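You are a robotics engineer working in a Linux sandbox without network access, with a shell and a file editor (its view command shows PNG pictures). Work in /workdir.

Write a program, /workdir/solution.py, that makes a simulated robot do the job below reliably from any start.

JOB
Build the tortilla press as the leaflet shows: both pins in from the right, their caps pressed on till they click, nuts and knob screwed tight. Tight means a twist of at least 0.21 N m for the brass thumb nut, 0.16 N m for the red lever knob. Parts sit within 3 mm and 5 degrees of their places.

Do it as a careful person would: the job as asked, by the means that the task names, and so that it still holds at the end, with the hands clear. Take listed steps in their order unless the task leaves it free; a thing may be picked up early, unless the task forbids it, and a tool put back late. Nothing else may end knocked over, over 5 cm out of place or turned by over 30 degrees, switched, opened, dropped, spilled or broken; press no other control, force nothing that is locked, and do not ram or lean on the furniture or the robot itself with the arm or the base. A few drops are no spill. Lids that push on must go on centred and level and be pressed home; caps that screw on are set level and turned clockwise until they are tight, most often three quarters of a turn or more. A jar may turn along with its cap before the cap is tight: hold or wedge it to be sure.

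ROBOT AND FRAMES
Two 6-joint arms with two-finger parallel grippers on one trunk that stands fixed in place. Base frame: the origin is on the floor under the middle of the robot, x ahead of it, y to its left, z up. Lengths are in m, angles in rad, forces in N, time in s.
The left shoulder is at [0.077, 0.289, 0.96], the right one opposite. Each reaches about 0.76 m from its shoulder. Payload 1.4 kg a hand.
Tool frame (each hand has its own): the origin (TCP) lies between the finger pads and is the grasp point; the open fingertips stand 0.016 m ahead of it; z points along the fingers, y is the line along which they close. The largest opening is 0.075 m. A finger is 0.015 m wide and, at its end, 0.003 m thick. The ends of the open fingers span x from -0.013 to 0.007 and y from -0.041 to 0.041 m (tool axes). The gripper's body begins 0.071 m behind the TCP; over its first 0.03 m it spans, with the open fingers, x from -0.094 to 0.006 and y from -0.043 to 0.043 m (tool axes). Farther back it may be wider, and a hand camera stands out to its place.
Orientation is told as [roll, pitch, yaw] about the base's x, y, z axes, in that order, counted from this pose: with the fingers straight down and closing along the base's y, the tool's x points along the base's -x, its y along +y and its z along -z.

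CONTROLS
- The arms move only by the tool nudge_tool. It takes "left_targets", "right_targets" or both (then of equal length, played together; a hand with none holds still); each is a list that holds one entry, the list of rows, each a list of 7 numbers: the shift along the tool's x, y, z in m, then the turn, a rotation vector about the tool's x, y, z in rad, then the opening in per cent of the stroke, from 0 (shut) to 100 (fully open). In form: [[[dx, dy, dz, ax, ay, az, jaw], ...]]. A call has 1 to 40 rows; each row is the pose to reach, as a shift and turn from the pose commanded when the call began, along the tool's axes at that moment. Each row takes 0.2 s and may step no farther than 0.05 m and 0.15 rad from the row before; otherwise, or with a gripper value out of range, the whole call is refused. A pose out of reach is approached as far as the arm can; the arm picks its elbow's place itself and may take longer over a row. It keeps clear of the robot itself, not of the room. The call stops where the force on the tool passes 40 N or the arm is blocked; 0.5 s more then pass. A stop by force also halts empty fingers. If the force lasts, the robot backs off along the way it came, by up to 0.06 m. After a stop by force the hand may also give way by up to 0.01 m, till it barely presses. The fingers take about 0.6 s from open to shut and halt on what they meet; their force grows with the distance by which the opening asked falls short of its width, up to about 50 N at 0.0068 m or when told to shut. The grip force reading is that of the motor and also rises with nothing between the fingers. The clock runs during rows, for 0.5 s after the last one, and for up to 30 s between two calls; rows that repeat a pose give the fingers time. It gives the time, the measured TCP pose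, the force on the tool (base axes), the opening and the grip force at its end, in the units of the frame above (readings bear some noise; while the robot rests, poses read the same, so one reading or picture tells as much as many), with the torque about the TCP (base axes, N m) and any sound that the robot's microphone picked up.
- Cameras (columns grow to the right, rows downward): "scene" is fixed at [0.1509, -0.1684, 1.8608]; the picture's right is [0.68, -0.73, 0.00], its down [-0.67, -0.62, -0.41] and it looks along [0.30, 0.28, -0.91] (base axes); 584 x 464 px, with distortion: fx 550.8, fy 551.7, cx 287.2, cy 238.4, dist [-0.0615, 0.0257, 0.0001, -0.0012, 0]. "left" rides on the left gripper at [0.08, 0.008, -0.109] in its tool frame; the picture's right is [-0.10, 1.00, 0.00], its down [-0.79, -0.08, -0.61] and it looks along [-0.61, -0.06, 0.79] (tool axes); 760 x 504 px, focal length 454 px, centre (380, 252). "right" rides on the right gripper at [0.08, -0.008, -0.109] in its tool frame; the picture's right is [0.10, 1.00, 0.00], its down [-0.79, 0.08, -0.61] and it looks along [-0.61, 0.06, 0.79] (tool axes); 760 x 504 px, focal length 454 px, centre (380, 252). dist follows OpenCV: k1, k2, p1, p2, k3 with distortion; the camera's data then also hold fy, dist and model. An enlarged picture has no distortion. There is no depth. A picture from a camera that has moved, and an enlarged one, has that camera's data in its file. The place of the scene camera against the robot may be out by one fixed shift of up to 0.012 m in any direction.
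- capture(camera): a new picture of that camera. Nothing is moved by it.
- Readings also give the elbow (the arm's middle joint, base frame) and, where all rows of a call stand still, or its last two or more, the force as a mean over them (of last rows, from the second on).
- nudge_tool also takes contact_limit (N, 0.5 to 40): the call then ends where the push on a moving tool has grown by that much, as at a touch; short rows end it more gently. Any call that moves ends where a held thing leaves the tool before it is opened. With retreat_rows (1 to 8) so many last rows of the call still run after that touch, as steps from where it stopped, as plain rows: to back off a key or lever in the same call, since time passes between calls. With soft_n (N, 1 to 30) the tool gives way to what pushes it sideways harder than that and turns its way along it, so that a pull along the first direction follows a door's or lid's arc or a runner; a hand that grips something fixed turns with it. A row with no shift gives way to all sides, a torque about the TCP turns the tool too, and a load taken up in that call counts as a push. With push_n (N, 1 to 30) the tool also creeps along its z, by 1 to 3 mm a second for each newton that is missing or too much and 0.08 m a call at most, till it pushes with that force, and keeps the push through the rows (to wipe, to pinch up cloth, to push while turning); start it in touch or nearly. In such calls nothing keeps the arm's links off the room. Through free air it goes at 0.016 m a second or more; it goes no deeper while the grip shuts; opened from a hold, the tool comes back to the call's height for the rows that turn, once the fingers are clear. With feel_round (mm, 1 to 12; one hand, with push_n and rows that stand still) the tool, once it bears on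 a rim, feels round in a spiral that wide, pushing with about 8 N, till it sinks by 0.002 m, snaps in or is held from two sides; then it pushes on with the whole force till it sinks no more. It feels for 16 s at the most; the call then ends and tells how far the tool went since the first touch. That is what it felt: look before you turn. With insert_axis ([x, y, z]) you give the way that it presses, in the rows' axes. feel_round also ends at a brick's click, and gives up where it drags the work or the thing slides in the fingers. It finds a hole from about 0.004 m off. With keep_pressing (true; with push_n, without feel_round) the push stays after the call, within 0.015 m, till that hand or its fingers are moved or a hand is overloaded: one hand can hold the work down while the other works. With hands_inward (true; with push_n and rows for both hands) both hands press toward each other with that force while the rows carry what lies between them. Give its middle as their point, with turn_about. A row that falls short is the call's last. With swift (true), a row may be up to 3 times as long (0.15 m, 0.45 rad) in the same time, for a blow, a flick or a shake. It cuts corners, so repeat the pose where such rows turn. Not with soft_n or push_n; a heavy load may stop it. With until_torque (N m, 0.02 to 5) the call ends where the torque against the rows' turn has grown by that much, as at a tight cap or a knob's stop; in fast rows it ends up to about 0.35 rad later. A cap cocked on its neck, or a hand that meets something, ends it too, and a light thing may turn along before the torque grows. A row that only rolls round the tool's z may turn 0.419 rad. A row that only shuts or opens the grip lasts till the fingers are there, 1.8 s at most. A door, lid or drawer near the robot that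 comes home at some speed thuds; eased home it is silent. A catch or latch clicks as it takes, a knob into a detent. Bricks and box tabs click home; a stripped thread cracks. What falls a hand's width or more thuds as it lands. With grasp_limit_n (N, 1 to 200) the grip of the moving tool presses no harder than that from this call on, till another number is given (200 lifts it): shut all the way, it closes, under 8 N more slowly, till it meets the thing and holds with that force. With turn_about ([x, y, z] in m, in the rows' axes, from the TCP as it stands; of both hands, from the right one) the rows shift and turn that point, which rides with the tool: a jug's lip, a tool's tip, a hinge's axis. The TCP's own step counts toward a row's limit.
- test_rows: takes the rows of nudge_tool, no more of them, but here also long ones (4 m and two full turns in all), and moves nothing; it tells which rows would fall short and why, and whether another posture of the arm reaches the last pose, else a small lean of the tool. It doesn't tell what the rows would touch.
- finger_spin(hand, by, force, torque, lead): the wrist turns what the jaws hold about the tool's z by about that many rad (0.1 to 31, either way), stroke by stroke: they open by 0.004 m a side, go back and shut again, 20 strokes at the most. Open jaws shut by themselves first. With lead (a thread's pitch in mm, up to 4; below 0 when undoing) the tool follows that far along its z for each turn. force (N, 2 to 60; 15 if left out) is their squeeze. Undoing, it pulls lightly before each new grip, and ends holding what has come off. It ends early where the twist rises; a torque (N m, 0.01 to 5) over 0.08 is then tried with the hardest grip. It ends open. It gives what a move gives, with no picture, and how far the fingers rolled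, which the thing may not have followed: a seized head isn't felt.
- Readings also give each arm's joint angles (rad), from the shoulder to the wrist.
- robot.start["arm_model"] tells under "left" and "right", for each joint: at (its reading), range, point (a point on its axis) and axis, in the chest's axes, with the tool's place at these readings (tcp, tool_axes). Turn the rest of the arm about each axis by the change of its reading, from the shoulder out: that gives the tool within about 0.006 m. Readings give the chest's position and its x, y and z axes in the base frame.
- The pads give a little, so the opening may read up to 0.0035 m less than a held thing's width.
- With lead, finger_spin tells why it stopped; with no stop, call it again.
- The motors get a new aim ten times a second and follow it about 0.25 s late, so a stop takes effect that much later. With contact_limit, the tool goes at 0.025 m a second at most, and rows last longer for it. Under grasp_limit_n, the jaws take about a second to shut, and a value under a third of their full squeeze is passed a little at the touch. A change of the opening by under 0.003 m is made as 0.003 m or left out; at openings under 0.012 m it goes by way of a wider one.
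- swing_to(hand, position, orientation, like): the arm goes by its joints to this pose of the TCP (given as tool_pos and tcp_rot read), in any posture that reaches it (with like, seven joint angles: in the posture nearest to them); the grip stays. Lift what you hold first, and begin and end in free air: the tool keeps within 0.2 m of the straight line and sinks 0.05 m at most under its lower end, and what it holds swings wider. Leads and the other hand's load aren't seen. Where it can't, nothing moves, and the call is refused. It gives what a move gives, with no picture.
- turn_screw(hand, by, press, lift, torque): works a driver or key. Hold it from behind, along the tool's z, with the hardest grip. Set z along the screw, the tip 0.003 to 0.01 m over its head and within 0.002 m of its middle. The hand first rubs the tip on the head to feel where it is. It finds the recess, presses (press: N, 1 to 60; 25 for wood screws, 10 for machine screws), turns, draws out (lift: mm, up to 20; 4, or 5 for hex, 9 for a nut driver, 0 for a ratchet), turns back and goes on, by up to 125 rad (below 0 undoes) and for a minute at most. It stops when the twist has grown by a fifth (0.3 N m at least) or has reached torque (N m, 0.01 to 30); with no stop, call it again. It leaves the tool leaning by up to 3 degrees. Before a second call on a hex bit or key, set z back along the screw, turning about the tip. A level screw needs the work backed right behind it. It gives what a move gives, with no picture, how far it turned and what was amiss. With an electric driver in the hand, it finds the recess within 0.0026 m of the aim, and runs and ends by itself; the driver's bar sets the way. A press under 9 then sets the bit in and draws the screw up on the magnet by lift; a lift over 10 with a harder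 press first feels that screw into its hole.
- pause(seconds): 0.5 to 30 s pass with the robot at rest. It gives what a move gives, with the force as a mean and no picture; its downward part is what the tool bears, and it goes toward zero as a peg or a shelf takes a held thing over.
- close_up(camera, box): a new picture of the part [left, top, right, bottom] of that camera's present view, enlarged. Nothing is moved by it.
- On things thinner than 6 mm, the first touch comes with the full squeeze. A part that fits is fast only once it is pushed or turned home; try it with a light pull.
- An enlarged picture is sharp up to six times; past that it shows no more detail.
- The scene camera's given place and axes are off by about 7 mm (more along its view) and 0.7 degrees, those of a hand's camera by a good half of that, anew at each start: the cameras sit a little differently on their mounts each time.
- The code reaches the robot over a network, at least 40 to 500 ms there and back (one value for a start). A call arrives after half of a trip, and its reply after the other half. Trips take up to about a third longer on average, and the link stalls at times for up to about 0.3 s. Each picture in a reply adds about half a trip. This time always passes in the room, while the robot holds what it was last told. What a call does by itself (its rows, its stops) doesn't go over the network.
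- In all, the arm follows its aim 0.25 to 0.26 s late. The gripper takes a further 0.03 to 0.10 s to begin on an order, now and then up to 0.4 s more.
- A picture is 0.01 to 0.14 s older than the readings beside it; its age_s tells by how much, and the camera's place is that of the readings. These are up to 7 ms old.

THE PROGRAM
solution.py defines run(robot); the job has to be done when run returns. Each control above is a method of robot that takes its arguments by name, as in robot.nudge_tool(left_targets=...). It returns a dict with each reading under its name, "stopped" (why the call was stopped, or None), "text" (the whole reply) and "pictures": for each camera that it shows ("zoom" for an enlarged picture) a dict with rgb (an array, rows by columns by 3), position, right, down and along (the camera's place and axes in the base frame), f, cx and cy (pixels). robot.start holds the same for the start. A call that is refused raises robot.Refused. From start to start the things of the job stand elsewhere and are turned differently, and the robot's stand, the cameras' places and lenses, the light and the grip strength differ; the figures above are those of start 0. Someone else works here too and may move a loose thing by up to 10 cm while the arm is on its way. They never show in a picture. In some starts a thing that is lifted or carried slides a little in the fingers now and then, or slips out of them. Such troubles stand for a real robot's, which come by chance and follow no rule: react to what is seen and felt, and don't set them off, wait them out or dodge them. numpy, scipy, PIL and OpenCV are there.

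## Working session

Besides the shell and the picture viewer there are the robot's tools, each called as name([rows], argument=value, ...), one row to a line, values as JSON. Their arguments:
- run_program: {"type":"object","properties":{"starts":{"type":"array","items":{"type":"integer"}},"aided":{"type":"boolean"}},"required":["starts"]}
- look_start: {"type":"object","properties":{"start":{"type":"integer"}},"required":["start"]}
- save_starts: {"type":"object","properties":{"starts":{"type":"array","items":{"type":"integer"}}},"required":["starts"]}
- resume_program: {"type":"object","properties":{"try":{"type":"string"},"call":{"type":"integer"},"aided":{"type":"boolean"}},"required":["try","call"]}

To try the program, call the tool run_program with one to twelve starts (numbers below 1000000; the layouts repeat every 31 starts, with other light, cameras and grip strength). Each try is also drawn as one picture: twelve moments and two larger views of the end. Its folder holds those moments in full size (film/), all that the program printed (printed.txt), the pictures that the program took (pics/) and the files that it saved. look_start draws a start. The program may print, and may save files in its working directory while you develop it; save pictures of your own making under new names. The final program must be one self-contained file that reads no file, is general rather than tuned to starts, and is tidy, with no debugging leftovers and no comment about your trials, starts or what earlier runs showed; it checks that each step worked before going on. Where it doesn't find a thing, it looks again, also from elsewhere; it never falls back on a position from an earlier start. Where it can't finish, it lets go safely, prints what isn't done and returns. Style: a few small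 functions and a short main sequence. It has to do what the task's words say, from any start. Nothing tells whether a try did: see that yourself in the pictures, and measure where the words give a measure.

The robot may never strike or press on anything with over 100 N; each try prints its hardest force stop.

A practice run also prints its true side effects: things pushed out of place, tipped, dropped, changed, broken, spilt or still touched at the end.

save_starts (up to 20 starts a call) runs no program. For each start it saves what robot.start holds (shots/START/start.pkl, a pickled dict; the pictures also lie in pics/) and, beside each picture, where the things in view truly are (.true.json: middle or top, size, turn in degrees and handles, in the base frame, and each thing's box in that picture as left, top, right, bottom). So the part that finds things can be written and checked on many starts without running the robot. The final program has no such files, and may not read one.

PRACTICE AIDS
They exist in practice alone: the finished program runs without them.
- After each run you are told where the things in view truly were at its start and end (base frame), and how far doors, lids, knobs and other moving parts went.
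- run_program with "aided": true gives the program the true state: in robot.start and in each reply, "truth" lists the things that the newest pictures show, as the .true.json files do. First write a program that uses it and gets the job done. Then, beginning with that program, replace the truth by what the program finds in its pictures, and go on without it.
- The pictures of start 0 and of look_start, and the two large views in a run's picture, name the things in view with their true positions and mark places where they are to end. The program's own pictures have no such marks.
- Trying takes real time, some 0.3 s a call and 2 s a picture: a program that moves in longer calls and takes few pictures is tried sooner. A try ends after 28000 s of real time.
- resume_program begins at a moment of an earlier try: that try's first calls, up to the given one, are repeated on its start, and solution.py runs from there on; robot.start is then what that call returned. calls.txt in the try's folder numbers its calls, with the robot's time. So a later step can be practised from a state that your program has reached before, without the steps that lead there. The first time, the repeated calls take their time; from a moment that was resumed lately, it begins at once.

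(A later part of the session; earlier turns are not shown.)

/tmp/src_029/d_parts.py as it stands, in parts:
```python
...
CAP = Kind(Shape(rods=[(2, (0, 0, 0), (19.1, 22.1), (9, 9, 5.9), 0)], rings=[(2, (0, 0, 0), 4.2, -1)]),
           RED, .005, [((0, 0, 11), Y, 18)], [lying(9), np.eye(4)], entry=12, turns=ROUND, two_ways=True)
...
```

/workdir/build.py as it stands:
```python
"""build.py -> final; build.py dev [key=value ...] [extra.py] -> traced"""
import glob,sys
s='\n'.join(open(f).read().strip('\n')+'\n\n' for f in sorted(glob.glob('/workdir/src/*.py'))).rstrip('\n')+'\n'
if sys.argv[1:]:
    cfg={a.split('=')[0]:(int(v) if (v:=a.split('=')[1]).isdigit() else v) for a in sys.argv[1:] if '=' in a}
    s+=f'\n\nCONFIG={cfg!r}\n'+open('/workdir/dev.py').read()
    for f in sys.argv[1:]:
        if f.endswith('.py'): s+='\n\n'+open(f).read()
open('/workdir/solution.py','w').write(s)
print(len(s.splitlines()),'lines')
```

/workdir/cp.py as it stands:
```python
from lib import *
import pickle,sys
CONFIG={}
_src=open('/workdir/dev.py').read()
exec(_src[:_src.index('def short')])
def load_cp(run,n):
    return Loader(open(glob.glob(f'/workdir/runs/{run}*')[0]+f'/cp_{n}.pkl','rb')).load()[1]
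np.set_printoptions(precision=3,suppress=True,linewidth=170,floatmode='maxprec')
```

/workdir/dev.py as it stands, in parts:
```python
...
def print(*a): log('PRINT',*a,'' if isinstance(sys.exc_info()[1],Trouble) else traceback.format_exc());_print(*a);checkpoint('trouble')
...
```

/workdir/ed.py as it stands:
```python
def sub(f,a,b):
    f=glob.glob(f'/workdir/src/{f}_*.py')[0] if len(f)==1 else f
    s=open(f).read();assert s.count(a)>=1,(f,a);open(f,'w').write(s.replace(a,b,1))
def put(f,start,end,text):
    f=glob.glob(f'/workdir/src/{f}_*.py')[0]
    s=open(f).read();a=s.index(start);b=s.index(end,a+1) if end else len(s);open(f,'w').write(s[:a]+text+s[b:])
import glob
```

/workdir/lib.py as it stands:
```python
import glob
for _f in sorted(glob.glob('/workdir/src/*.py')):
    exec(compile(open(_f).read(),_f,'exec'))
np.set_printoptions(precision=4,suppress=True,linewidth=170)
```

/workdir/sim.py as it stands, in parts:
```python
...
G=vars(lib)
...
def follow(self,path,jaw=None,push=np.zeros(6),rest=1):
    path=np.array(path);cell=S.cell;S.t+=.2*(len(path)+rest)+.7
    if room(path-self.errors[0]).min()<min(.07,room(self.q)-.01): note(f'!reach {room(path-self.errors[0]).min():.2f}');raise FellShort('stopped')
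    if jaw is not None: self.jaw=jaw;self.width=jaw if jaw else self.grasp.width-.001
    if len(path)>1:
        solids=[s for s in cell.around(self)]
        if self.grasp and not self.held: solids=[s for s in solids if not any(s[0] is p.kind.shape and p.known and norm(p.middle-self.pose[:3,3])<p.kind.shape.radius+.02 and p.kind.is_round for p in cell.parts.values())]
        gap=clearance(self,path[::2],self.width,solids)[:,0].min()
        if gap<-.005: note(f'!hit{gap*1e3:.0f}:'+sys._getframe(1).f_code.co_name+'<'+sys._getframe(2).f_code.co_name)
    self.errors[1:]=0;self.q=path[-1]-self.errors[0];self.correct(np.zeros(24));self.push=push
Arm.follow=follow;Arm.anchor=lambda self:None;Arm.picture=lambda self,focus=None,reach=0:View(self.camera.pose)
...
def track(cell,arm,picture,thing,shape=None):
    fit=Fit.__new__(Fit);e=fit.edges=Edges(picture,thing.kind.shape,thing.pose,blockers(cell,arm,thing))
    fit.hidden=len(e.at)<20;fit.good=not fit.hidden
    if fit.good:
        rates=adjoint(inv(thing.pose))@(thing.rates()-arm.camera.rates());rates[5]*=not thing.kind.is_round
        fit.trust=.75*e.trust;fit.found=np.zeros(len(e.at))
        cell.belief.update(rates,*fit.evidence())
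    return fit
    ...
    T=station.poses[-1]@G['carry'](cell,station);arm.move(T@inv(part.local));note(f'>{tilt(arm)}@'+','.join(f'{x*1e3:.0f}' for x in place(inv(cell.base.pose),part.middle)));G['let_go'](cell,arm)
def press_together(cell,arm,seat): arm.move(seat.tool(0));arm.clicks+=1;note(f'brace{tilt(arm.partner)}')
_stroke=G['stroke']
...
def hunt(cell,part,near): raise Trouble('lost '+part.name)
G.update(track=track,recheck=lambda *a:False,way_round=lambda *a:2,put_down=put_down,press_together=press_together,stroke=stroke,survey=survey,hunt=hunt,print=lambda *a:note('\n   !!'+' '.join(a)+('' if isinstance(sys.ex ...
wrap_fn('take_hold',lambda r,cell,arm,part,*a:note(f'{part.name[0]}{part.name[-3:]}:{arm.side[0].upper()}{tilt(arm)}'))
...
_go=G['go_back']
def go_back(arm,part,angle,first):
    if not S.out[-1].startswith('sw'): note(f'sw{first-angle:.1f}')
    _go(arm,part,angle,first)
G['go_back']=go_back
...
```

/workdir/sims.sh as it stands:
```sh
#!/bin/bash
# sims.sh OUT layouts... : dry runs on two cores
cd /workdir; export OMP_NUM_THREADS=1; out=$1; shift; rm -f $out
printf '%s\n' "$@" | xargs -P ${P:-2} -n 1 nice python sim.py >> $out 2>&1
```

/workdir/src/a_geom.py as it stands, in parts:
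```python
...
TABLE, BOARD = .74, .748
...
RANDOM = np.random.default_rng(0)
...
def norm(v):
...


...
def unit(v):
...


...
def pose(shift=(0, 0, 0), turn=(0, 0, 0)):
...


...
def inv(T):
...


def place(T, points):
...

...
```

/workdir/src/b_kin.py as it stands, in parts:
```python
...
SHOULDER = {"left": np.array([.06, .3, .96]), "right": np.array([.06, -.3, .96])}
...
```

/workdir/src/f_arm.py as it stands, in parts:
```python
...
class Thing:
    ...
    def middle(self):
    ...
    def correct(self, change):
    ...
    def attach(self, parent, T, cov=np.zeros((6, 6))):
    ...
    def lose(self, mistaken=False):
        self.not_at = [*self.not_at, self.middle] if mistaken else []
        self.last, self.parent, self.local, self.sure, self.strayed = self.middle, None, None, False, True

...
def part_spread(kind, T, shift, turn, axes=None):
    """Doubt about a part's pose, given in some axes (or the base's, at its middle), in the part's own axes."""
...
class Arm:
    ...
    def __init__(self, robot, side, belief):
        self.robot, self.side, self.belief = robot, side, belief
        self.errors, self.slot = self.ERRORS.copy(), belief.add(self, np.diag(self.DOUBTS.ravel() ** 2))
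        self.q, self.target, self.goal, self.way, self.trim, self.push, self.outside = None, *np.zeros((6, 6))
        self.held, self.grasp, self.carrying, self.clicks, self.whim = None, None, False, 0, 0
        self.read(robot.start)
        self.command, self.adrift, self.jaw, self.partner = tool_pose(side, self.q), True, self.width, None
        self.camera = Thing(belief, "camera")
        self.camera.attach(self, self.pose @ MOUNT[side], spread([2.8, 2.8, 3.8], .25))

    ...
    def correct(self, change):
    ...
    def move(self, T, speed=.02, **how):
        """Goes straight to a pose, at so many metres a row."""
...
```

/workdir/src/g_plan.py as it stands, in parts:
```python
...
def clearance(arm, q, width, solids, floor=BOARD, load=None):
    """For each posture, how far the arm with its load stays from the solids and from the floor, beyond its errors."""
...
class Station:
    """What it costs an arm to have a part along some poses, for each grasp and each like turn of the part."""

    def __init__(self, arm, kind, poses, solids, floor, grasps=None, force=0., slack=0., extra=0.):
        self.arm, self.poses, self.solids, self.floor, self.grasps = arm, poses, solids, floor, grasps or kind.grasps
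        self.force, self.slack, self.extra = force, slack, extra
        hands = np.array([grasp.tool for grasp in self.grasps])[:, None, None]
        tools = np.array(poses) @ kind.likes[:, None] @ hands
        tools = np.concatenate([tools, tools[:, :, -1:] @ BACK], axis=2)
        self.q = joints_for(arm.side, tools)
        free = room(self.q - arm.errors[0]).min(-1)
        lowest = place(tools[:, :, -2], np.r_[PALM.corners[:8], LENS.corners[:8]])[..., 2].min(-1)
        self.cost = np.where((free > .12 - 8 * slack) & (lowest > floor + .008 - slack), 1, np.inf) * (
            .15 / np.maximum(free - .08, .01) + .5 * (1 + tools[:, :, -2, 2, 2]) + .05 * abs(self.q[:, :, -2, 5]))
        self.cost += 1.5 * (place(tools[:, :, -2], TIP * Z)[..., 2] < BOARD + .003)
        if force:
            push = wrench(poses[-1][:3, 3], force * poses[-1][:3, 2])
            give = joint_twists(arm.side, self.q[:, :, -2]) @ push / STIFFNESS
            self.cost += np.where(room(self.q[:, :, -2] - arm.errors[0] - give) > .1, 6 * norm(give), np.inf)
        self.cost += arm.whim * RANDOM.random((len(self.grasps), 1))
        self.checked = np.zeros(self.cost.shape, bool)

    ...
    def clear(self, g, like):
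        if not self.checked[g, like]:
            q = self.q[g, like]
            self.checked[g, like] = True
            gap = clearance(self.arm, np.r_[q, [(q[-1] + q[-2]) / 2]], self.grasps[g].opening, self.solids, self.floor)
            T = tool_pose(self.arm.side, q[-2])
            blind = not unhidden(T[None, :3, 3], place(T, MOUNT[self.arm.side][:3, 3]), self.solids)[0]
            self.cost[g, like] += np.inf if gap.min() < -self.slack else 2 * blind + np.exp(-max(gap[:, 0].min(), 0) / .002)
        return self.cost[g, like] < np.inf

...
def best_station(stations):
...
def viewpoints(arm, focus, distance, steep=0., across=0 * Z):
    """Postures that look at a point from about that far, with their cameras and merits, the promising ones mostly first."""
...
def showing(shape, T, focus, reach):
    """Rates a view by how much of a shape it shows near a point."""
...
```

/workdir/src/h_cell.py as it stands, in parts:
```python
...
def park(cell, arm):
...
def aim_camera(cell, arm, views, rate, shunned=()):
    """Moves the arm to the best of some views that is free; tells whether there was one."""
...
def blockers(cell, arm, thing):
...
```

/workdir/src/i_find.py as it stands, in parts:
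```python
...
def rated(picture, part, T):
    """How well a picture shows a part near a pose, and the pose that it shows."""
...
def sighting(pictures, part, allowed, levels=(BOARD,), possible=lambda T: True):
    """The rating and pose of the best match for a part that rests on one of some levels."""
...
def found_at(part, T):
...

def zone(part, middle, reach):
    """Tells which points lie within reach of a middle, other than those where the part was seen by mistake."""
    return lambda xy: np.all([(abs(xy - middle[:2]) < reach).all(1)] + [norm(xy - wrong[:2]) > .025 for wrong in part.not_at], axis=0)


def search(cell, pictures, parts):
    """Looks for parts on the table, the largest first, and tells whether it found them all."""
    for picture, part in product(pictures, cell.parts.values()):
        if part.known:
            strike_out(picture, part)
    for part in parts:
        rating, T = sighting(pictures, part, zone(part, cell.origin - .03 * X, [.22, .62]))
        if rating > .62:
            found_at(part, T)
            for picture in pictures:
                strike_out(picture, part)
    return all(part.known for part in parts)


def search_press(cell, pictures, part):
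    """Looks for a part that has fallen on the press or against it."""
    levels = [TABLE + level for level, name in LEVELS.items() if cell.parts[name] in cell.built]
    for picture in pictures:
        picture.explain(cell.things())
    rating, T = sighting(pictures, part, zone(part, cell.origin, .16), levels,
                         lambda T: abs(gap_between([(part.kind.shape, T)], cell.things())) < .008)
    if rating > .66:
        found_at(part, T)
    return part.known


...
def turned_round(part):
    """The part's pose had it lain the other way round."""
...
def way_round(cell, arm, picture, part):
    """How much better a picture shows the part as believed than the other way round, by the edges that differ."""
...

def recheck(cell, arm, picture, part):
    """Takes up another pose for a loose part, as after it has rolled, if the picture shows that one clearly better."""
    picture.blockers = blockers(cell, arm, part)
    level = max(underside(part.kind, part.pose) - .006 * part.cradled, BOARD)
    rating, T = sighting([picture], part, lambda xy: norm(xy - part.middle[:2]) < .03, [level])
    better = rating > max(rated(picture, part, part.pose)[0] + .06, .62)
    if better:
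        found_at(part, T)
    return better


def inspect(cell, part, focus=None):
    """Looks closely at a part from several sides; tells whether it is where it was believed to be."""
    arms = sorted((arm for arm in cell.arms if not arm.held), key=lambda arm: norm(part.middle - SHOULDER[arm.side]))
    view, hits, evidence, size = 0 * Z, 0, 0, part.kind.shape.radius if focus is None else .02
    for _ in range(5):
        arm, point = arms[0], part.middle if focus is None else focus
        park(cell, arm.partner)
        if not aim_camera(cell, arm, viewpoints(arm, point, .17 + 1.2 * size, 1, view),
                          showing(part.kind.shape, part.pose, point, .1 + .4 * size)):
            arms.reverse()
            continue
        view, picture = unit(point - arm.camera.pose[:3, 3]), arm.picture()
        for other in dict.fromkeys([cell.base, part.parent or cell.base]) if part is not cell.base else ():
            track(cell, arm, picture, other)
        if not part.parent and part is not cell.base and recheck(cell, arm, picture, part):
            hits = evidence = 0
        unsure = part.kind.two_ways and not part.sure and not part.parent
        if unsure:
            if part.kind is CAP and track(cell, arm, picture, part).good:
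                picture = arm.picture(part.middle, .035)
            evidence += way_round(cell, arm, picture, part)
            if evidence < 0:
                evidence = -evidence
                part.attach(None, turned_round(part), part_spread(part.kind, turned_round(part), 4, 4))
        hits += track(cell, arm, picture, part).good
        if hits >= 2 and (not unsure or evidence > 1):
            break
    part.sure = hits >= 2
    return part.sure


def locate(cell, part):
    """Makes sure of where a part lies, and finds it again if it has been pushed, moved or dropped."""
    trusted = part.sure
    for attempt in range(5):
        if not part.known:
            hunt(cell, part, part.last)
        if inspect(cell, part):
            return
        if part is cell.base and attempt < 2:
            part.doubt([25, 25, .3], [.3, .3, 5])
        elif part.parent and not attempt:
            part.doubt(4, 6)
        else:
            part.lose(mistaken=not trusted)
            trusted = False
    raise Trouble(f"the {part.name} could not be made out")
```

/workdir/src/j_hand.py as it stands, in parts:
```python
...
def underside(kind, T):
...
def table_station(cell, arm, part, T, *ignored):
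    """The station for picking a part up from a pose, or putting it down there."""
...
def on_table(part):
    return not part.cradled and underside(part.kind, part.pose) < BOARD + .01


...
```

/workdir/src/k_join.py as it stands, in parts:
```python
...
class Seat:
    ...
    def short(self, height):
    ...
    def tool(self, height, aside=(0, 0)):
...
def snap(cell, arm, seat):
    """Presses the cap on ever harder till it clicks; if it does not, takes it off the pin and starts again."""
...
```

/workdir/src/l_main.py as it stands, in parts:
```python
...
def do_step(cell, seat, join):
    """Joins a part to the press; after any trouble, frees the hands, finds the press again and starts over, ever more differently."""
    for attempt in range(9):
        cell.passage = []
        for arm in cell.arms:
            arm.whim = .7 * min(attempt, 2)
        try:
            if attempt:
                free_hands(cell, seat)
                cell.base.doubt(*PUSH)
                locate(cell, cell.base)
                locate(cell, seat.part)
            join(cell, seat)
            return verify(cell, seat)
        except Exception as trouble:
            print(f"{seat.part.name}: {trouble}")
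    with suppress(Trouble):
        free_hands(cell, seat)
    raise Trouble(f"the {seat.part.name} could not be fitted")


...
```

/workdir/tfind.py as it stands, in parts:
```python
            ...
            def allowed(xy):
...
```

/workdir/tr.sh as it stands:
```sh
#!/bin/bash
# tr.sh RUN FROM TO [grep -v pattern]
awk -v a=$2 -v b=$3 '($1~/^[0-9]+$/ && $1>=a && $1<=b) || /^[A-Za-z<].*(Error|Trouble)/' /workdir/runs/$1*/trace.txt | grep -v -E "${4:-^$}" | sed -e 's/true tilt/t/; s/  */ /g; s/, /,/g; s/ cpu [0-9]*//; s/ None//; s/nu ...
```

View /tmp/m.png

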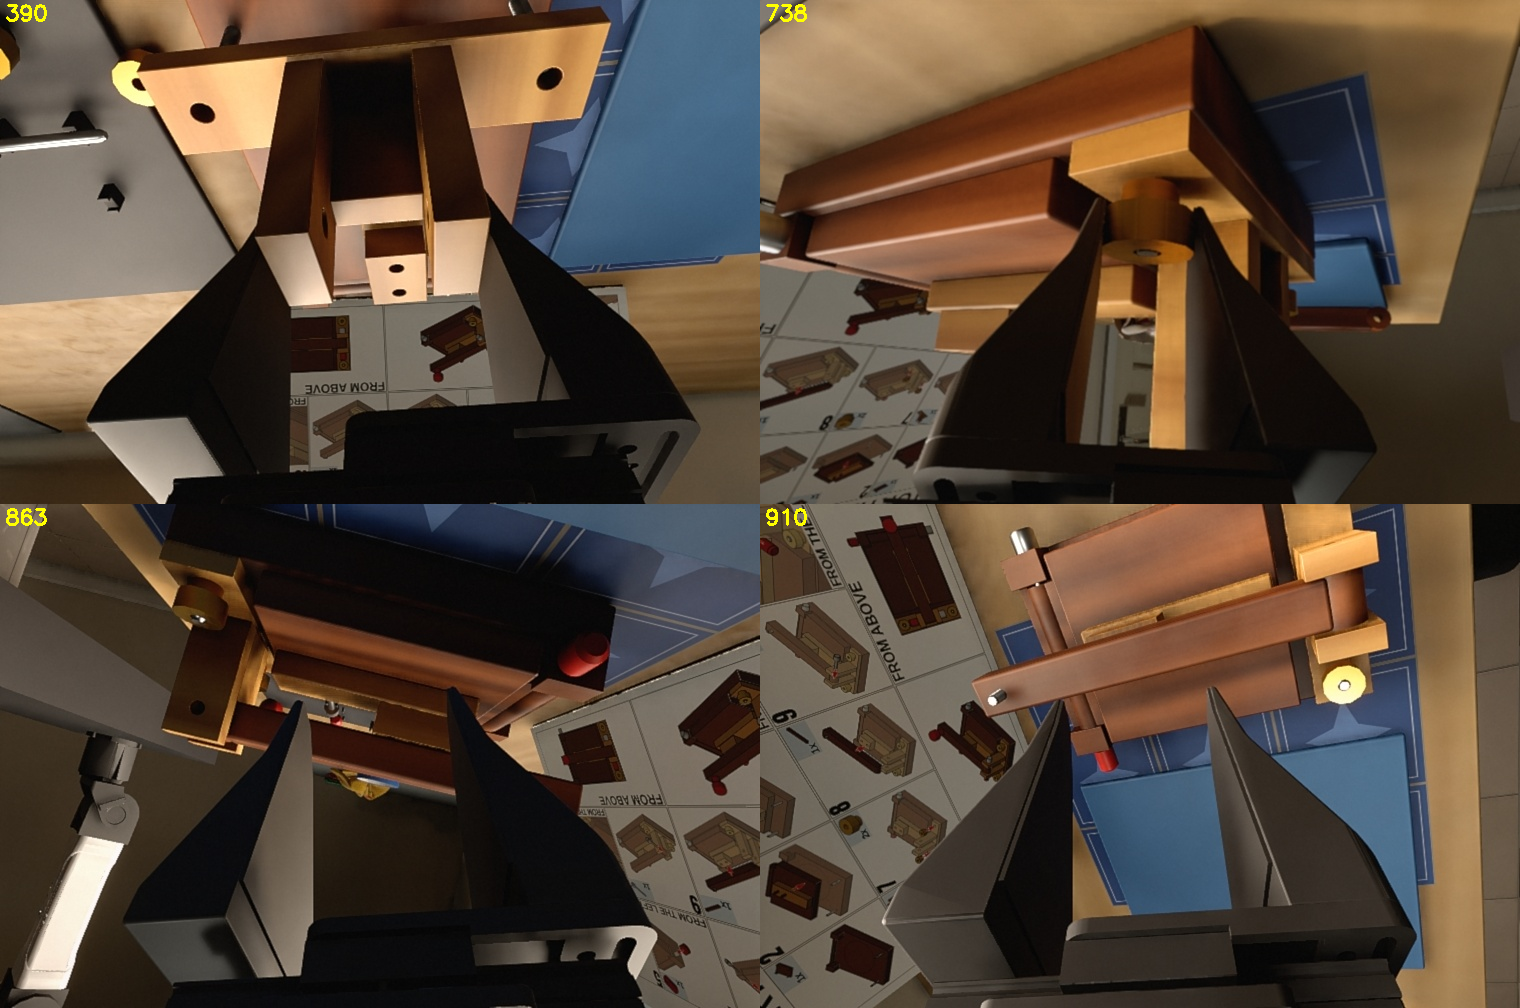

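```bash
cd /workdir && cat > /tmp/t6.py <<'EOF'
import sys;sys.path.insert(0,'/workdir')
from cp import *
import time
def fix(cell):
    for t in [*cell.parts.values(),cell.finger,*[a.camera for a in cell.arms]]: t.__dict__.setdefault('strayed',False)
    for a in cell.arms: a.force=np.zeros(3);a.target=a.joints
    return cell
if __name__=='__main__':
    cell=fix(load_cp('029_start46',1273));p=cell.parts['second cap'];B=inv(cell.base.pose)
    print(B@p.pose,p.cradled,p.parent,cell.base.pose[:3,3])
    for arm in cell.arms:
        st=table_station(cell,arm,p,p.pose);print(arm.side,np.isfinite(st.cost).sum(),best_station([st]) and 1, st.floor)
        best=[]
        for g,like in np.argwhere(np.isfinite(table_station(cell,arm,p,p.pose).cost)):
            q=st.q[g,like];gap=clearance(arm,np.r_[q,[(q[-1]+q[-2])/2]],st.grasps[g].opening,st.solids,st.floor)
            best.append((gap.min(),*gap.min(0),g,like))
        print(np.array(sorted(best)[::-1][:5])*[1e3,1e3,1e3,1,1])
    for k,v in cell.parts.items(): print(k,place(B,v.middle)*1e3)
EOF
OMP_NUM_THREADS=1 python /tmp/t6.py; W=170 ./tr.sh 029_start46 1255 1273 'park|see . (base|plate|long)' | tail -30
```

```text
[[ 0.005 -1.     0.031  0.1  ]
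 [-0.011  0.031  0.999  0.095]
 [-1.    -0.005 -0.011  0.011]
 [ 0.     0.     0.     1.   ]] True None [0.498 0.02  0.738]
left 87 [] 0.7428870928405157
[[-1.715  1.56  -1.715 44.    11.   ]
 [-2.99   1.497 -2.99  35.    11.   ]
 [-3.484  1.503 -3.484 30.    11.   ]
 [-5.436  1.348 -5.436 45.    11.   ]
 [-5.676 -2.971 -5.676 44.    10.   ]]
right 5 [] 0.7428870928405157
[[-22.356 -22.356 -12.609  72.      9.   ]
 [-22.575 -22.575 -14.468  73.      9.   ]
 [-24.176 -24.176 -16.946  74.      9.   ]
 [-24.181 -24.181 -10.131  71.      9.   ]
 [-24.783 -24.783 -19.424  75.      9.   ]]
base [-8.55 -0.   31.75]
plate [14.113  0.148 55.493]
lever [  8.05    0.272 111.668]
block [26.242 -0.217 81.283]
fork [-110.169   -0.136   76.63 ]
long pin [95.054 -1.141 41.978]
short pin [-109.887   -0.703  105.557]
knob [-122.432 -349.532   24.431]
first cap [93.957 98.129 42.708]
second cap [100.078 105.653  11.054]
first nut [-110.275   68.079   52.788]
second nut [-110.067  -68.124   52.058]
1268 2779.0 < recheck False
1268 2779.0 see l second cap n99 sh0.71 m0.57 [ 2.0 -3.1 0.5] [-3.6 -1.4 -0.0] err[4.8 1.4 1.6] t 88 yaw 179.0
1269 2779.0 > way_round left second cap
1269 2779.0 < way_round 0.4834
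1269 2779.0 see l second cap n58 sh0.71 m0.36 [ 0.8 -0.8 0.2] [ 0.0 0.2 -0.0] err[5.6 1.5 0.9] t 88 yaw 179.0
1270 2789.5 . l 40 w45.6 g0.0 F[-3.9,0.5,-0.4] T[-0.03,0.04,0.03] 
1271 2790.7 . l 3 w45.6 g0.0 F[-2.5,0.32,0.02] T[0.0,-0.03,0.02] 
1272 2790.7 > recheck left second cap
1272 2790.7 < recheck False
1272 2790.7 see l second cap n63 sh0.77 m0.62 [2.3 0.2 0.4] [-0.1 -0.1 0.0] err[ 5.9 1.8 -0.5] t 88 yaw 179.0
1273 2790.7 > way_round left second cap
1273 2790.7 < way_round 0.54
1273 2790.7 see l second cap n63 sh0.81 m0.63 [ 0.3 0.3 -0.2] [0.4 0.1 0.0] err[ 5.8 1.8 -0.5] t 88 yaw 179.0
1273 2790.7 < inspect True
1273 2790.7 < locate
1273 2790.7 > make_room second cap [,,]
1273 2790.7 > plan_fetch second cap [station(left)]
1273 2790.7 < plan_fetch []
1273 2790.7 > plan_fetch second cap [station(left)] knob
1273 2790.7 < plan_fetch []
1273 2790.7 < make_room TROUBLE no grasp brings the second cap to its place
1273 2790.7 < fetch TROUBLE no grasp brings the second cap to its place
1273 2790.7 < press_cap TROUBLE no grasp brings the second cap to its place
1273 2790.7 < fit_cap TROUBLE no grasp brings the second cap to its place
1273 2790.7 PRINT second cap: no grasp brings the second cap to its place 
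1273 2790.7 == checkpoint trouble
1273 2790.7 > free_hands seat of second cap
1273 2790.7 < free_hands offset [ 95.9 -208.8 62.3] turn [1.7 0.8 0.1]
1273 2790.7 > locate base
1273 2790.7 > inspect base
```

```bash
cd /workdir && grep -E "cap n|> hunt|< search|PRINT|> pick_up .* cap|< inspect False" runs/029_start46/trace.txt | awk '$1>=320 && $1<=1273' | sed 's/  */ /g' | grep -v "see . first cap" | cut -c1-150 | head -50; grep -E "first cap n" runs/029_start46/trace.txt | awk '$1>=320 && $1<=380' | sed 's/  */ /g' | cut -c1-150 | head -20
```

```text
 323 654.5 PRINT first cap: the first cap has not clicked 
 330 678.4 NOT l first cap n82 sh0.62 m0.25 [ 1.0 0.5 -3.8] [ 1.1 -2.1 -0.0] err[ 5.6 8.6 33.5] true tilt 88 yaw 179.0
 334 694.0 NOT l first cap n94 sh0.63 m0.29 [-1.0 -0.9 2.8] [ 0.3 -1.2 -0.0] err[ 8.5 7.5 37.7] true tilt 88 yaw 179.0
 336 702.7 NOT l first cap n56 sh0.55 m0.21 [-0.7 -0.6 -0.5] [ 0.0 1.6 -0.0] err[ 8.6 7.4 37.7] true tilt 88 yaw 179.0
 338 712.0 NOT l first cap n92 sh0.57 m0.29 [-0.2 -0.3 1.1] [ 0.2 -1.0 -0.0] err[ 8.6 7.3 37.6] true tilt 88 yaw 179.0
 338 712.0 < inspect False cpu 4
 338 712.0 > hunt first cap
 340 716.4 < search True cpu 1
 343 721.7 NOT l first cap n58 sh0.76 m0.27 [ 2.4 -1.5 -0.5] [ 1.6 1.8 -0.0] err[ 0.6 -3.2 15.3] true tilt 88 yaw 179.0
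 346 732.5 NOT l first cap n63 sh0.75 m0.29 [-1.6 -1.7 1.7] [0.0 0.5 0.0] err[ 6.8 24.8 16.1] true tilt 88 yaw 179.0
 355 758.3 < inspect False cpu 9
 355 758.3 > hunt first cap
 357 762.7 < search False cpu 0
 359 766.9 < search False cpu 1
 361 771.3 < search False cpu 0
 363 775.6 < search False cpu 0
 365 780.2 < search False cpu 0
 367 783.7 < search False cpu 1
 369 789.5 < search False cpu 1
 372 802.3 < search False cpu 1
 375 815.1 < search False cpu 0
 378 826.4 < search False cpu 1
 381 838.5 < search False cpu 1
 384 851.7 < search True cpu 1
 392 875.2 NOT r first cap n54 sh0.52 m0.18 [-1.3 -4.2 -0.4] [ 0.0 0.2 -0.0] err[ 7.5 -0.2 -1.0] true tilt 90 yaw 180.0
 396 892.4 > pick_up first cap station(right)
 427 968.1 > pick_up first cap station(right)
 456 1045.9 > pick_up first cap station(left)
1235 2679.5 NOT r second cap n100 sh0.47 m0.15 [ 1.5 -13.1 9.4] [ 8.9 -11.1 0.0] err[-126.9 -443.4 5.1] true tilt 88 yaw 179.0
1235 2679.5 NOT r second cap n63 sh0.47 m0.21 [ 3.8 15.5 -4.9] [-3.5 1.0 0.0] err[-126.9 -443.4 5.1] true tilt 88 yaw 179.0
1237 2688.5 NOT r second cap n108 sh0.29 m0.10 [ 4.3 -1.7 2.4] [-2.1 1.4 -0.0] err[-126.9 -443.4 5.1] true tilt 88 yaw 179.0
1237 2688.5 NOT r second cap n109 sh0.25 m0.11 [ 1.5 -6.0 2.2] [-8.4 -9.5 -0.0] err[-126.9 -443.4 5.1] true tilt 88 yaw 179.0
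1239 2696.7 NOT r second cap n96 sh0.20 m0.11 [-7.7 2.3 2.3] [ 0.7 -0.1 -0.0] err[-126.9 -443.4 5.1] true tilt 88 yaw 179.0
1239 2696.7 NOT r second cap n59 sh0.20 m0.13 [-8.2 -1.9 1.2] [1.6 0.2 0.0] err[-126.9 -443.4 5.1] true tilt 88 yaw 179.0
1241 2703.9 NOT r second cap n101 sh0.37 m0.15 [4.5 2.9 8.7] [-7.6 -7.8 0.0] err[-126.9 -443.4 5.1] true tilt 88 yaw 179.0
1241 2703.9 NOT r second cap n63 sh0.34 m0.20 [ 0.2 -6.0 -4.4] [0.9 0.0 0.0] err[-126.9 -443.4 5.1] true tilt 88 yaw 179.0
1243 2711.9 NOT r second cap n109 sh0.38 m0.11 [-0.8 -2.7 -0.2] [-0.4 -7.6 0.0] err[-126.9 -443.4 5.1] true tilt 88 yaw 179.0
1243 2711.9 NOT r second cap n63 sh0.33 m0.20 [-1.9 5.9 -2.1] [-1.6 0.2 0.0] err[-126.9 -443.4 5.1] true tilt 88 yaw 179.0
1243 2711.9 < inspect False cpu 6
1243 2711.9 > hunt second cap
1245 2717.2 < search False cpu 0
1247 2721.3 < search False cpu 0
1249 2725.5 < search False cpu 0
1251 2729.8 < search False cpu 0
1253 2735.5 < search False cpu 0
1255 2739.6 < search False cpu 0
1257 2746.7 < search False cpu 1
1259 2751.7 < search False cpu 1
1262 2764.2 < search False cpu 1
1264 2769.2 < search False cpu 1
 330 678.4 NOT l first cap n82 sh0.62 m0.25 [ 1.0 0.5 -3.8] [ 1.1 -2.1 -0.0] err[ 5.6 8.6 33.5] true tilt 88 yaw 179.0
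 332 685.6 see l first cap n57 sh0.56 m0.41 [-2.5 -4.7 -0.6] [-0.1 0.8 0.0] err[ 8.5 7.7 37.7] true tilt 88 yaw 179.0
 334 694.0 NOT l first cap n94 sh0.63 m0.29 [-1.0 -0.9 2.8] [ 0.3 -1.2 -0.0] err[ 8.5 7.5 37.7] true tilt 88 yaw 179.0
 336 702.7 NOT l first cap n56 sh0.55 m0.21 [-0.7 -0.6 -0.5] [ 0.0 1.6 -0.0] err[ 8.6 7.4 37.7] true tilt 88 yaw 179.0
 338 712.0 NOT l first cap n92 sh0.57 m0.29 [-0.2 -0.3 1.1] [ 0.2 -1.0 -0.0] err[ 8.6 7.3 37.6] true tilt 88 yaw 179.0
 342 721.7 see l first cap n46 sh0.61 m0.35 [-14.3 2.3 -6.0] [-8.4 -0.5 0.0] err[ 0.6 -3.2 15.3] true tilt 88 yaw 179.0
 343 721.7 NOT l first cap n58 sh0.76 m0.27 [ 2.4 -1.5 -0.5] [ 1.6 1.8 -0.0] err[ 0.6 -3.2 15.3] true tilt 88 yaw 179.0
 345 732.5 see l first cap n63 sh0.63 m0.50 [-5.9 -3.8 4.2] [ 3.6 6.4 -0.0] err[ 6.8 24.8 16.1] true tilt 88 yaw 179.0
 346 732.5 NOT l first cap n63 sh0.75 m0.29 [-1.6 -1.7 1.7] [0.0 0.5 0.0] err[ 6.8 24.8 16.1] true tilt 88 yaw 179.0
 348 742.0 see l first cap n75 sh0.70 m0.55 [ 2.7 -1.0 0.9] [ 0.9 1.7 -0.0] err[4.9 0.6 0.1] true tilt 88 yaw 179.0
 349 742.0 see l first cap n42 sh0.79 m0.45 [ 0.5 -0.5 2.5] [-1.5 -1.7 -0.0] err[ 4.6 -1.7 -0.3] true tilt 88 yaw 179.0
 351 750.3 see l first cap n57 sh0.75 m0.59 [ 2.3 -1.1 -3.7] [-0.5 -0.7 -0.0] err[ 5.7 0.8 -1.0] true tilt 88 yaw 179.0
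 352 750.3 see l first cap n102 sh0.78 m0.46 [-0.3 0.4 3.2] [ 2.6 3.0 -0.0] err[ 5.5 -1.8 -0.8] true tilt 88 yaw 179.0
 354 758.3 see l first cap n59 sh0.74 m0.64 [ 4.9 -2.0 -0.4] [ 1.1 -1.0 0.0] err[ 7.0 0.8 -4.0] true tilt 88 yaw 179.0
 355 758.3 see l first cap n59 sh0.78 m0.58 [ 1.3 -0.4 -0.1] [-0.6 0.7 0.0] err[ 6.9 0.7 -4.5] true tilt 88 yaw 179.0
```

```bash
cd /workdir && cat > e5.py <<'EOF'
from ed import *
put('i',"def zone(","def search(",'''def zone(cell, part, middle, reach):
    """Tells which points lie within reach of a middle, but for the part's twin and places where it was seen by mistake."""
    twins = [twin.middle for twin in cell.parts.values() if twin.kind is part.kind and twin.known and not twin.parent]
    return lambda xy: np.all([(abs(xy - middle[:2]) < reach).all(1)] + [norm(xy - at[:2]) > .025 for at in part.not_at + twins], axis=0)


''')
sub('i',"zone(part, cell.origin - .03","zone(cell, part, cell.origin - .03")
sub('i',"zone(part, cell.origin, .16)","zone(cell, part, cell.origin, .16)")
put('i',"def recheck(","def locate(",'''def recheck(cell, arm, picture, part):
    """Takes up another pose for a loose part if the picture shows that one clearly better; tells whether it is far off."""
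    kind, before, picture.blockers = part.kind, part.pose, blockers(cell, arm, part)
    level = max(underside(kind, before) - .006 * part.cradled, BOARD)
    rating, T = sighting([picture], part, lambda xy: norm(xy - part.middle[:2]) < .03, [level])
    if rating > max(rated(picture, part, before)[0] + .06, .62):
        found_at(part, T)
    return norm(place(part.pose @ kind.likes, kind.shape.corners) - place(before, kind.shape.corners)).max(1).min() > .012


def inspect(cell, part, focus=None):
    """Looks closely at a part from several sides; tells whether it is where it was believed to be."""
    arms = sorted((arm for arm in cell.arms if not arm.held), key=lambda arm: norm(part.middle - SHOULDER[arm.side]))
    size, loose = part.kind.shape.radius if focus is None else .02, not part.parent and part is not cell.base
    view, hits, evidence, last = 0 * Z, 0, 0, 4
    for count in range(9):
        if count > last or hits >= 2 and (evidence > 1 or part.sure or not (loose and part.kind.two_ways)):
            break
        arm, point = arms[0], part.middle if focus is None else focus
        park(cell, arm.partner)
        if not aim_camera(cell, arm, viewpoints(arm, point, .17 + 1.2 * size, 1, view),
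                          showing(part.kind.shape, part.pose, point, .1 + .4 * size)):
            arms.reverse()
            continue
        view, picture = unit(point - arm.camera.pose[:3, 3]), arm.picture()
        for other in dict.fromkeys([cell.base, part.parent or cell.base]) if part is not cell.base else ():
            track(cell, arm, picture, other)
        if loose and recheck(cell, arm, picture, part):
            hits, evidence, last = 0, 0, max(last, count + 2)
        if loose and part.kind.two_ways and not part.sure:
            if part.kind is CAP and track(cell, arm, picture, part).good:
                picture = arm.picture(part.middle, .035)
            evidence += way_round(cell, arm, picture, part)
            if evidence < 0:
                evidence = -evidence
                part.attach(None, turned_round(part), part_spread(part.kind, turned_round(part), 4, 4))
        hits += track(cell, arm, picture, part).good
    part.sure = hits >= 2
    return part.sure


''')
sub('f',"        self.not_at = [*self.not_at, self.middle] if mistaken else []\n","        self.not_at, self.cradled = ([*self.not_at, self.middle], self.cradled and not self.strayed) if mistaken else ([], False)\n")
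sub('f',"self.clicks, self.whim = None","self.clicks, self.tries = None")
sub('l',"arm.whim = .7 * min(attempt, 2)","arm.tries = attempt")
sub('g',"        self.force, self.slack, self.extra = force, slack, extra\n","        slack += .0005 * max(arm.tries - 2, 0)\n        self.force, self.slack, self.extra = force, slack, extra\n")
sub('g',"self.cost += arm.whim * RANDOM","self.cost += .7 * min(arm.tries, 2) * RANDOM")
sub('g',"            self.cost[g, like] += np.inf if gap.min() < -self.slack else 2 * blind + np.exp(-max(gap[:, 0].min(), 0) / .002)\n",
"            self.cost[g, like] += np.inf if gap.min() < -self.slack else 2 * blind + np.exp(-min(gap[:, 0].min(), gap.min() + .01) / .002)\n")
sub('g','''for each grasp and each like turn of the part."""''','''for each grasp and each like turn of the part.
    After failed tries, chance has a say and tighter grasps are allowed."""''')
sub('g',"np.exp(-min(gap[:, 0].min(), gap.min() + .01) / .002)","np.exp(-gap[:, 0].min() / .002)")
# dry run
sub('sim.py',"self.correct(np.zeros(24));self.push=push","self.correct(np.zeros(24));self.push=push;self.target=path[-1];self.force=np.zeros(3)")
sub('sim.py',"def press_together(cell,arm,seat): arm.move(seat.tool(0));","def snap(cell,arm,seat): G['peck'](cell,arm,seat.short(.005));arm.move(seat.tool(0));")
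sub('sim.py',"press_together=press_together","snap=snap")
sub('sim.py',"def go_back(arm,part,angle,first):","def go_back(cell,arm,part,angle,first):")
sub('sim.py',"_go(arm,part,angle,first)","_go(cell,arm,part,angle,first)")
EOF
python e5.py; ./sims.sh /tmp/s1 4 0; cat /tmp/s1
```

```text
0 FAIL cpu28 t262 
   !!plate: can't multiply sequence by non-int of type 'numpy.bool'one, *ignored), *ignored)
  File "/workdir/src/j_hand.py", line 57, in plan_fetch
    rests = [(cost + 1, both_arms(T)) for cost, T in resting_places(cell, part, *ignored)]
                                                     ~~~~~~~~~~~~~~^^^^^^^^^^^^^^^^^^^^^^
  File "/workdir/src/j_hand.py", line 27, in resting_places
    points = [point for point, size in cell.spots + [spot_under(part)] * on_table(part) if size > .6 * kind.shape.radius]
                                                    ~~~~~~~~~~~~~~~~~~~^~~~~~~~~~~~~~~~
TypeError: can't multiply sequence by non-int of type 'numpy.bool'
 
   !!plate: can't multiply sequence by non-int of type 'numpy.bool'one, *ignored), *ignored)
  File "/workdir/src/j_hand.py", line 57, in plan_fetch
    rests = [(cost + 1, both_arms(T)) for cost, T in resting_places(cell, part, *ignored)]
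                                                     ~~~~~~~~~~~~~~^^^^^^^^^^^^^^^^^^^^^^
  File "/workdir/src/j_hand.py", line 27, in resting_places
    points = [point for point, size in cell.spots + [spot_under(part)] * on_table(part) if size > .6 * kind.shape.radius]
                                                    ~~~~~~~~~~~~~~~~~~~^~~~~~~~~~~~~~~~
TypeError: can't multiply sequence by non-int of type 'numpy.bool'
 
   !!plate: can't multiply sequence by non-int of type 'numpy.bool'one, *ignored), *ignored)
  File "/workdir/src/j_hand.py", line 57, in plan_fetch
    rests = [(cost + 1, both_arms(T)) for cost, T in resting_places(cell, part, *ignored)]
                                                     ~~~~~~~~~~~~~~^^^^^^^^^^^^^^^^^^^^^^
  File "/workdir/src/j_hand.py", line 27, in resting_places
    points = [point for point, size in cell.spots + [spot_under(part)] * on_table(part) if size > .6 * kind.shape.radius]
                                                    ~~~~~~~~~~~~~~~~~~~^~~~~~~~~~~~~~~~
TypeError: can't multiply sequence by non-int of type 'numpy.bool'
 
   !!plate: can't multiply sequence by non-int of type 'numpy.bool'one, *ignored), *ignored)
  File "/workdir/src/j_hand.py", line 57, in plan_fetch
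    rests = [(cost + 1, both_arms(T)) for cost, T in resting_places(cell, part, *ignored)]
                                                     ~~~~~~~~~~~~~~^^^^^^^^^^^^^^^^^^^^^^
  File "/workdir/src/j_hand.py", line 27, in resting_places
    points = [point for point, size in cell.spots + [spot_under(part)] * on_table(part) if size > .6 * kind.shape.radius]
                                                    ~~~~~~~~~~~~~~~~~~~^~~~~~~~~~~~~~~~
TypeError: can't multiply sequence by non-int of type 'numpy.bool'
 
   !!plate: can't multiply sequence by non-int of type 'numpy.bool'one, *ignored), *ignored)
  File "/workdir/src/j_hand.py", line 57, in plan_fetch
    rests = [(cost + 1, both_arms(T)) for cost, T in resting_places(cell, part, *ignored)]
                                                     ~~~~~~~~~~~~~~^^^^^^^^^^^^^^^^^^^^^^
  File "/workdir/src/j_hand.py", line 27, in resting_places
    points = [point for point, size in cell.spots + [spot_under(part)] * on_table(part) if size > .6 * kind.shape.radius]
                                                    ~~~~~~~~~~~~~~~~~~~^~~~~~~~~~~~~~~~
TypeError: can't multiply sequence by non-int of type 'numpy.bool'
 
   !!plate: can't multiply sequence by non-int of type 'numpy.bool'one, *ignored), *ignored)
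  File "/workdir/src/j_hand.py", line 57, in plan_fetch
    rests = [(cost + 1, both_arms(T)) for cost, T in resting_places(cell, part, *ignored)]
                                                     ~~~~~~~~~~~~~~^^^^^^^^^^^^^^^^^^^^^^
  File "/workdir/src/j_hand.py", line 27, in resting_places
    points = [point for point, size in cell.spots + [spot_under(part)] * on_table(part) if size > .6 * kind.shape.radius]
                                                    ~~~~~~~~~~~~~~~~~~~^~~~~~~~~~~~~~~~
TypeError: can't multiply sequence by non-int of type 'numpy.bool'
 
   !!plate: can't multiply sequence by non-int of type 'numpy.bool'one, *ignored), *ignored)
  File "/workdir/src/j_hand.py", line 57, in plan_fetch
    rests = [(cost + 1, both_arms(T)) for cost, T in resting_places(cell, part, *ignored)]
                                                     ~~~~~~~~~~~~~~^^^^^^^^^^^^^^^^^^^^^^
  File "/workdir/src/j_hand.py", line 27, in resting_places
    points = [point for point, size in cell.spots + [spot_under(part)] * on_table(part) if size > .6 * kind.shape.radius]
                                                    ~~~~~~~~~~~~~~~~~~~^~~~~~~~~~~~~~~~
TypeError: can't multiply sequence by non-int of type 'numpy.bool'
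 
   !!plate: can't multiply sequence by non-int of type 'numpy.bool'one, *ignored), *ignored)
  File "/workdir/src/j_hand.py", line 57, in plan_fetch
    rests = [(cost + 1, both_arms(T)) for cost, T in resting_places(cell, part, *ignored)]
                                                     ~~~~~~~~~~~~~~^^^^^^^^^^^^^^^^^^^^^^
  File "/workdir/src/j_hand.py", line 27, in resting_places
    points = [point for point, size in cell.spots + [spot_under(part)] * on_table(part) if size > .6 * kind.shape.radius]
                                                    ~~~~~~~~~~~~~~~~~~~^~~~~~~~~~~~~~~~
TypeError: can't multiply sequence by non-int of type 'numpy.bool'
 
   !!plate: can't multiply sequence by non-int of type 'numpy.bool'one, *ignored), *ignored)
  File "/workdir/src/j_hand.py", line 57, in plan_fetch
    rests = [(cost + 1, both_arms(T)) for cost, T in resting_places(cell, part, *ignored)]
                                                     ~~~~~~~~~~~~~~^^^^^^^^^^^^^^^^^^^^^^
  File "/workdir/src/j_hand.py", line 27, in resting_places
    points = [point for point, size in cell.spots + [spot_under(part)] * on_table(part) if size > .6 * kind.shape.radius]
                                                    ~~~~~~~~~~~~~~~~~~~^~~~~~~~~~~~~~~~
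TypeError: can't multiply sequence by non-int of type 'numpy.bool'
 
   !!Stopped: the plate could not be fitted. Not done: plate, long pin, first cap, block, fork, first nut, second nut, lever, short pin, second cap, knob
4 OK cpu107 t2146 pate:L15 =15~0.4 | lpin:R30 =33~0.6 lpin:R52 | fcap:L30 =33~0.3 lpin:R52 =33~0.3 brace52 | bock:L15 =15~0.2 | fork:R30 =30~0.2 | fnut:L30 =30~0.3 fnut:L15 sw1.6 | snut:R30 =30~0.3 snut:R45 sw2.1 | lver:L30 =30~0.3 | spin:R45 =45~0.4 | scap:R0 >15@-111,-219,17 scap:L15 =15~0.3 spin:R76 =15~0.3 brace76 | knob:R20 =75~0.3 knob:L45 sw2.3 |
```

```bash
cd /workdir && python - <<'EOF'
from ed import *
sub('j',"    return not part.cradled and underside(part.kind, part.pose) < BOARD + .01","    return bool(not part.cradled and underside(part.kind, part.pose) < BOARD + .01)")
EOF
timeout 570 ./sims.sh /tmp/s1 0 1 2 7; cut -c1-900 /tmp/s1 | head -40
```

```text
1 OK cpu131 t2370 pate:L0 >0@-1,-237,34 pate:L0 =0~0.3 | lpin:R0 >2@64,38,59 lpin:L2 =15~0.5 lpin:L15 | fcap:R0 >0@40,52,61 fcap:R15 =15~0.3 lpin:L45 =15~0.3 brace45 | bock:L15 =15~0.2 | fork:R45 >45@-11,53,99 fork:L30 =30~0.2 | fnut:R45 =45~0.2 fnut:R52 sw1.4 | snut:L30 =30~0.3 snut:L60 sw1.2 | lver:L15 >15@40,-242,27 lver:L15 =15~0.2 | spin:L30 >37@18,-368,16 spin:L29 =33~0.5 | scap:R30 =64~0.4 spin:L61 =64~0.4 brace61 | knob:R35 =60~0.3 knob:L15 sw3.8 |
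0 OK cpu151 t2365 pate:L30 >30@13,245,34 pate:L30 =30~0.3 | fork:R60 >60@-57,1,117 lpin:R30 =52~0.5 lpin:R60 | fork:L30 >30@-32,285,55 fcap:R30 >41@-108,0,39 fcap:L15 =33~0.4 lpin:R60 =33~0.4 brace60 | bock:L30 =30~0.2 | fork:L15 =15~0.2 | fnut:L30 =30~0.2 fnut:L15 sw1.5 | snut:R30 =30~0.2 snut:R52 sw2.2 | lver:L30 =30~0.3 | spin:R45 =47~0.3 | scap:R0 >15@-134,-153,17 scap:L30 =30~0.4 spin:R76 =30~0.3 brace76 | knob:R25 =75~0.3 knob:L52 sw1.6 |
2 OK cpu124 t2526 pate:L45 =45~0.4 | fork:R60 >60@-41,1,117 lpin:R30 =52~0.5 lpin:R52 noview | fcap:R30 >30@-108,0,39 fcap:L45 =52~0.4 lpin:R52 =52~0.3 brace52 | fork:L45 >45@-3,186,55 bock:L45 =45~0.2 | fork:L30 =30~0.2 | fnut:L45 =45~0.2 fnut:L60 sw1.9 noview | snut:R30 =30~0.3 snut:R60 sw1.8 | lver:L30 =30~0.4 | spin:R45 =47~0.4 | scap:R0 >15@-121,-281,17 scap:L45 =45~0.3 spin:R76 =45~0.3 brace76 | knob:R25 =75~0.3 knob:L67 sw0.6 |
7 OK cpu146 t2451 pate:L30 =30~0.3 | fork:R60 >60@-57,1,117 lpin:R30 =52~0.6 lpin:R60 | fork:L30 >30@-63,180,55 fcap:R30 >41@-108,-30,39 fcap:L15 =33~0.4 lpin:R60 =33~0.4 brace60 | bock:L30 =30~0.2 | fork:L15 =15~0.2 | fnut:L45 =45~0.2 fnut:L52 sw1.6 | snut:R37 =37~0.3 snut:R52 sw2.2 | lver:L30 =30~0.3 | spin:R45 =47~0.4 | scap:R30 >33@-160,-243,17 scap:L15 =15~0.4 spin:R76 =15~0.3 brace76 | knob:R20 >20@-157,-241,25 knob:L32 =67~0.3 knob:L52 sw1.2 |
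```

```bash
cd /workdir && python build.py dev && rm -rf old/src_030 && cp -r src old/src_030 && python -c "import solution"
```

```text
2153 lines
```

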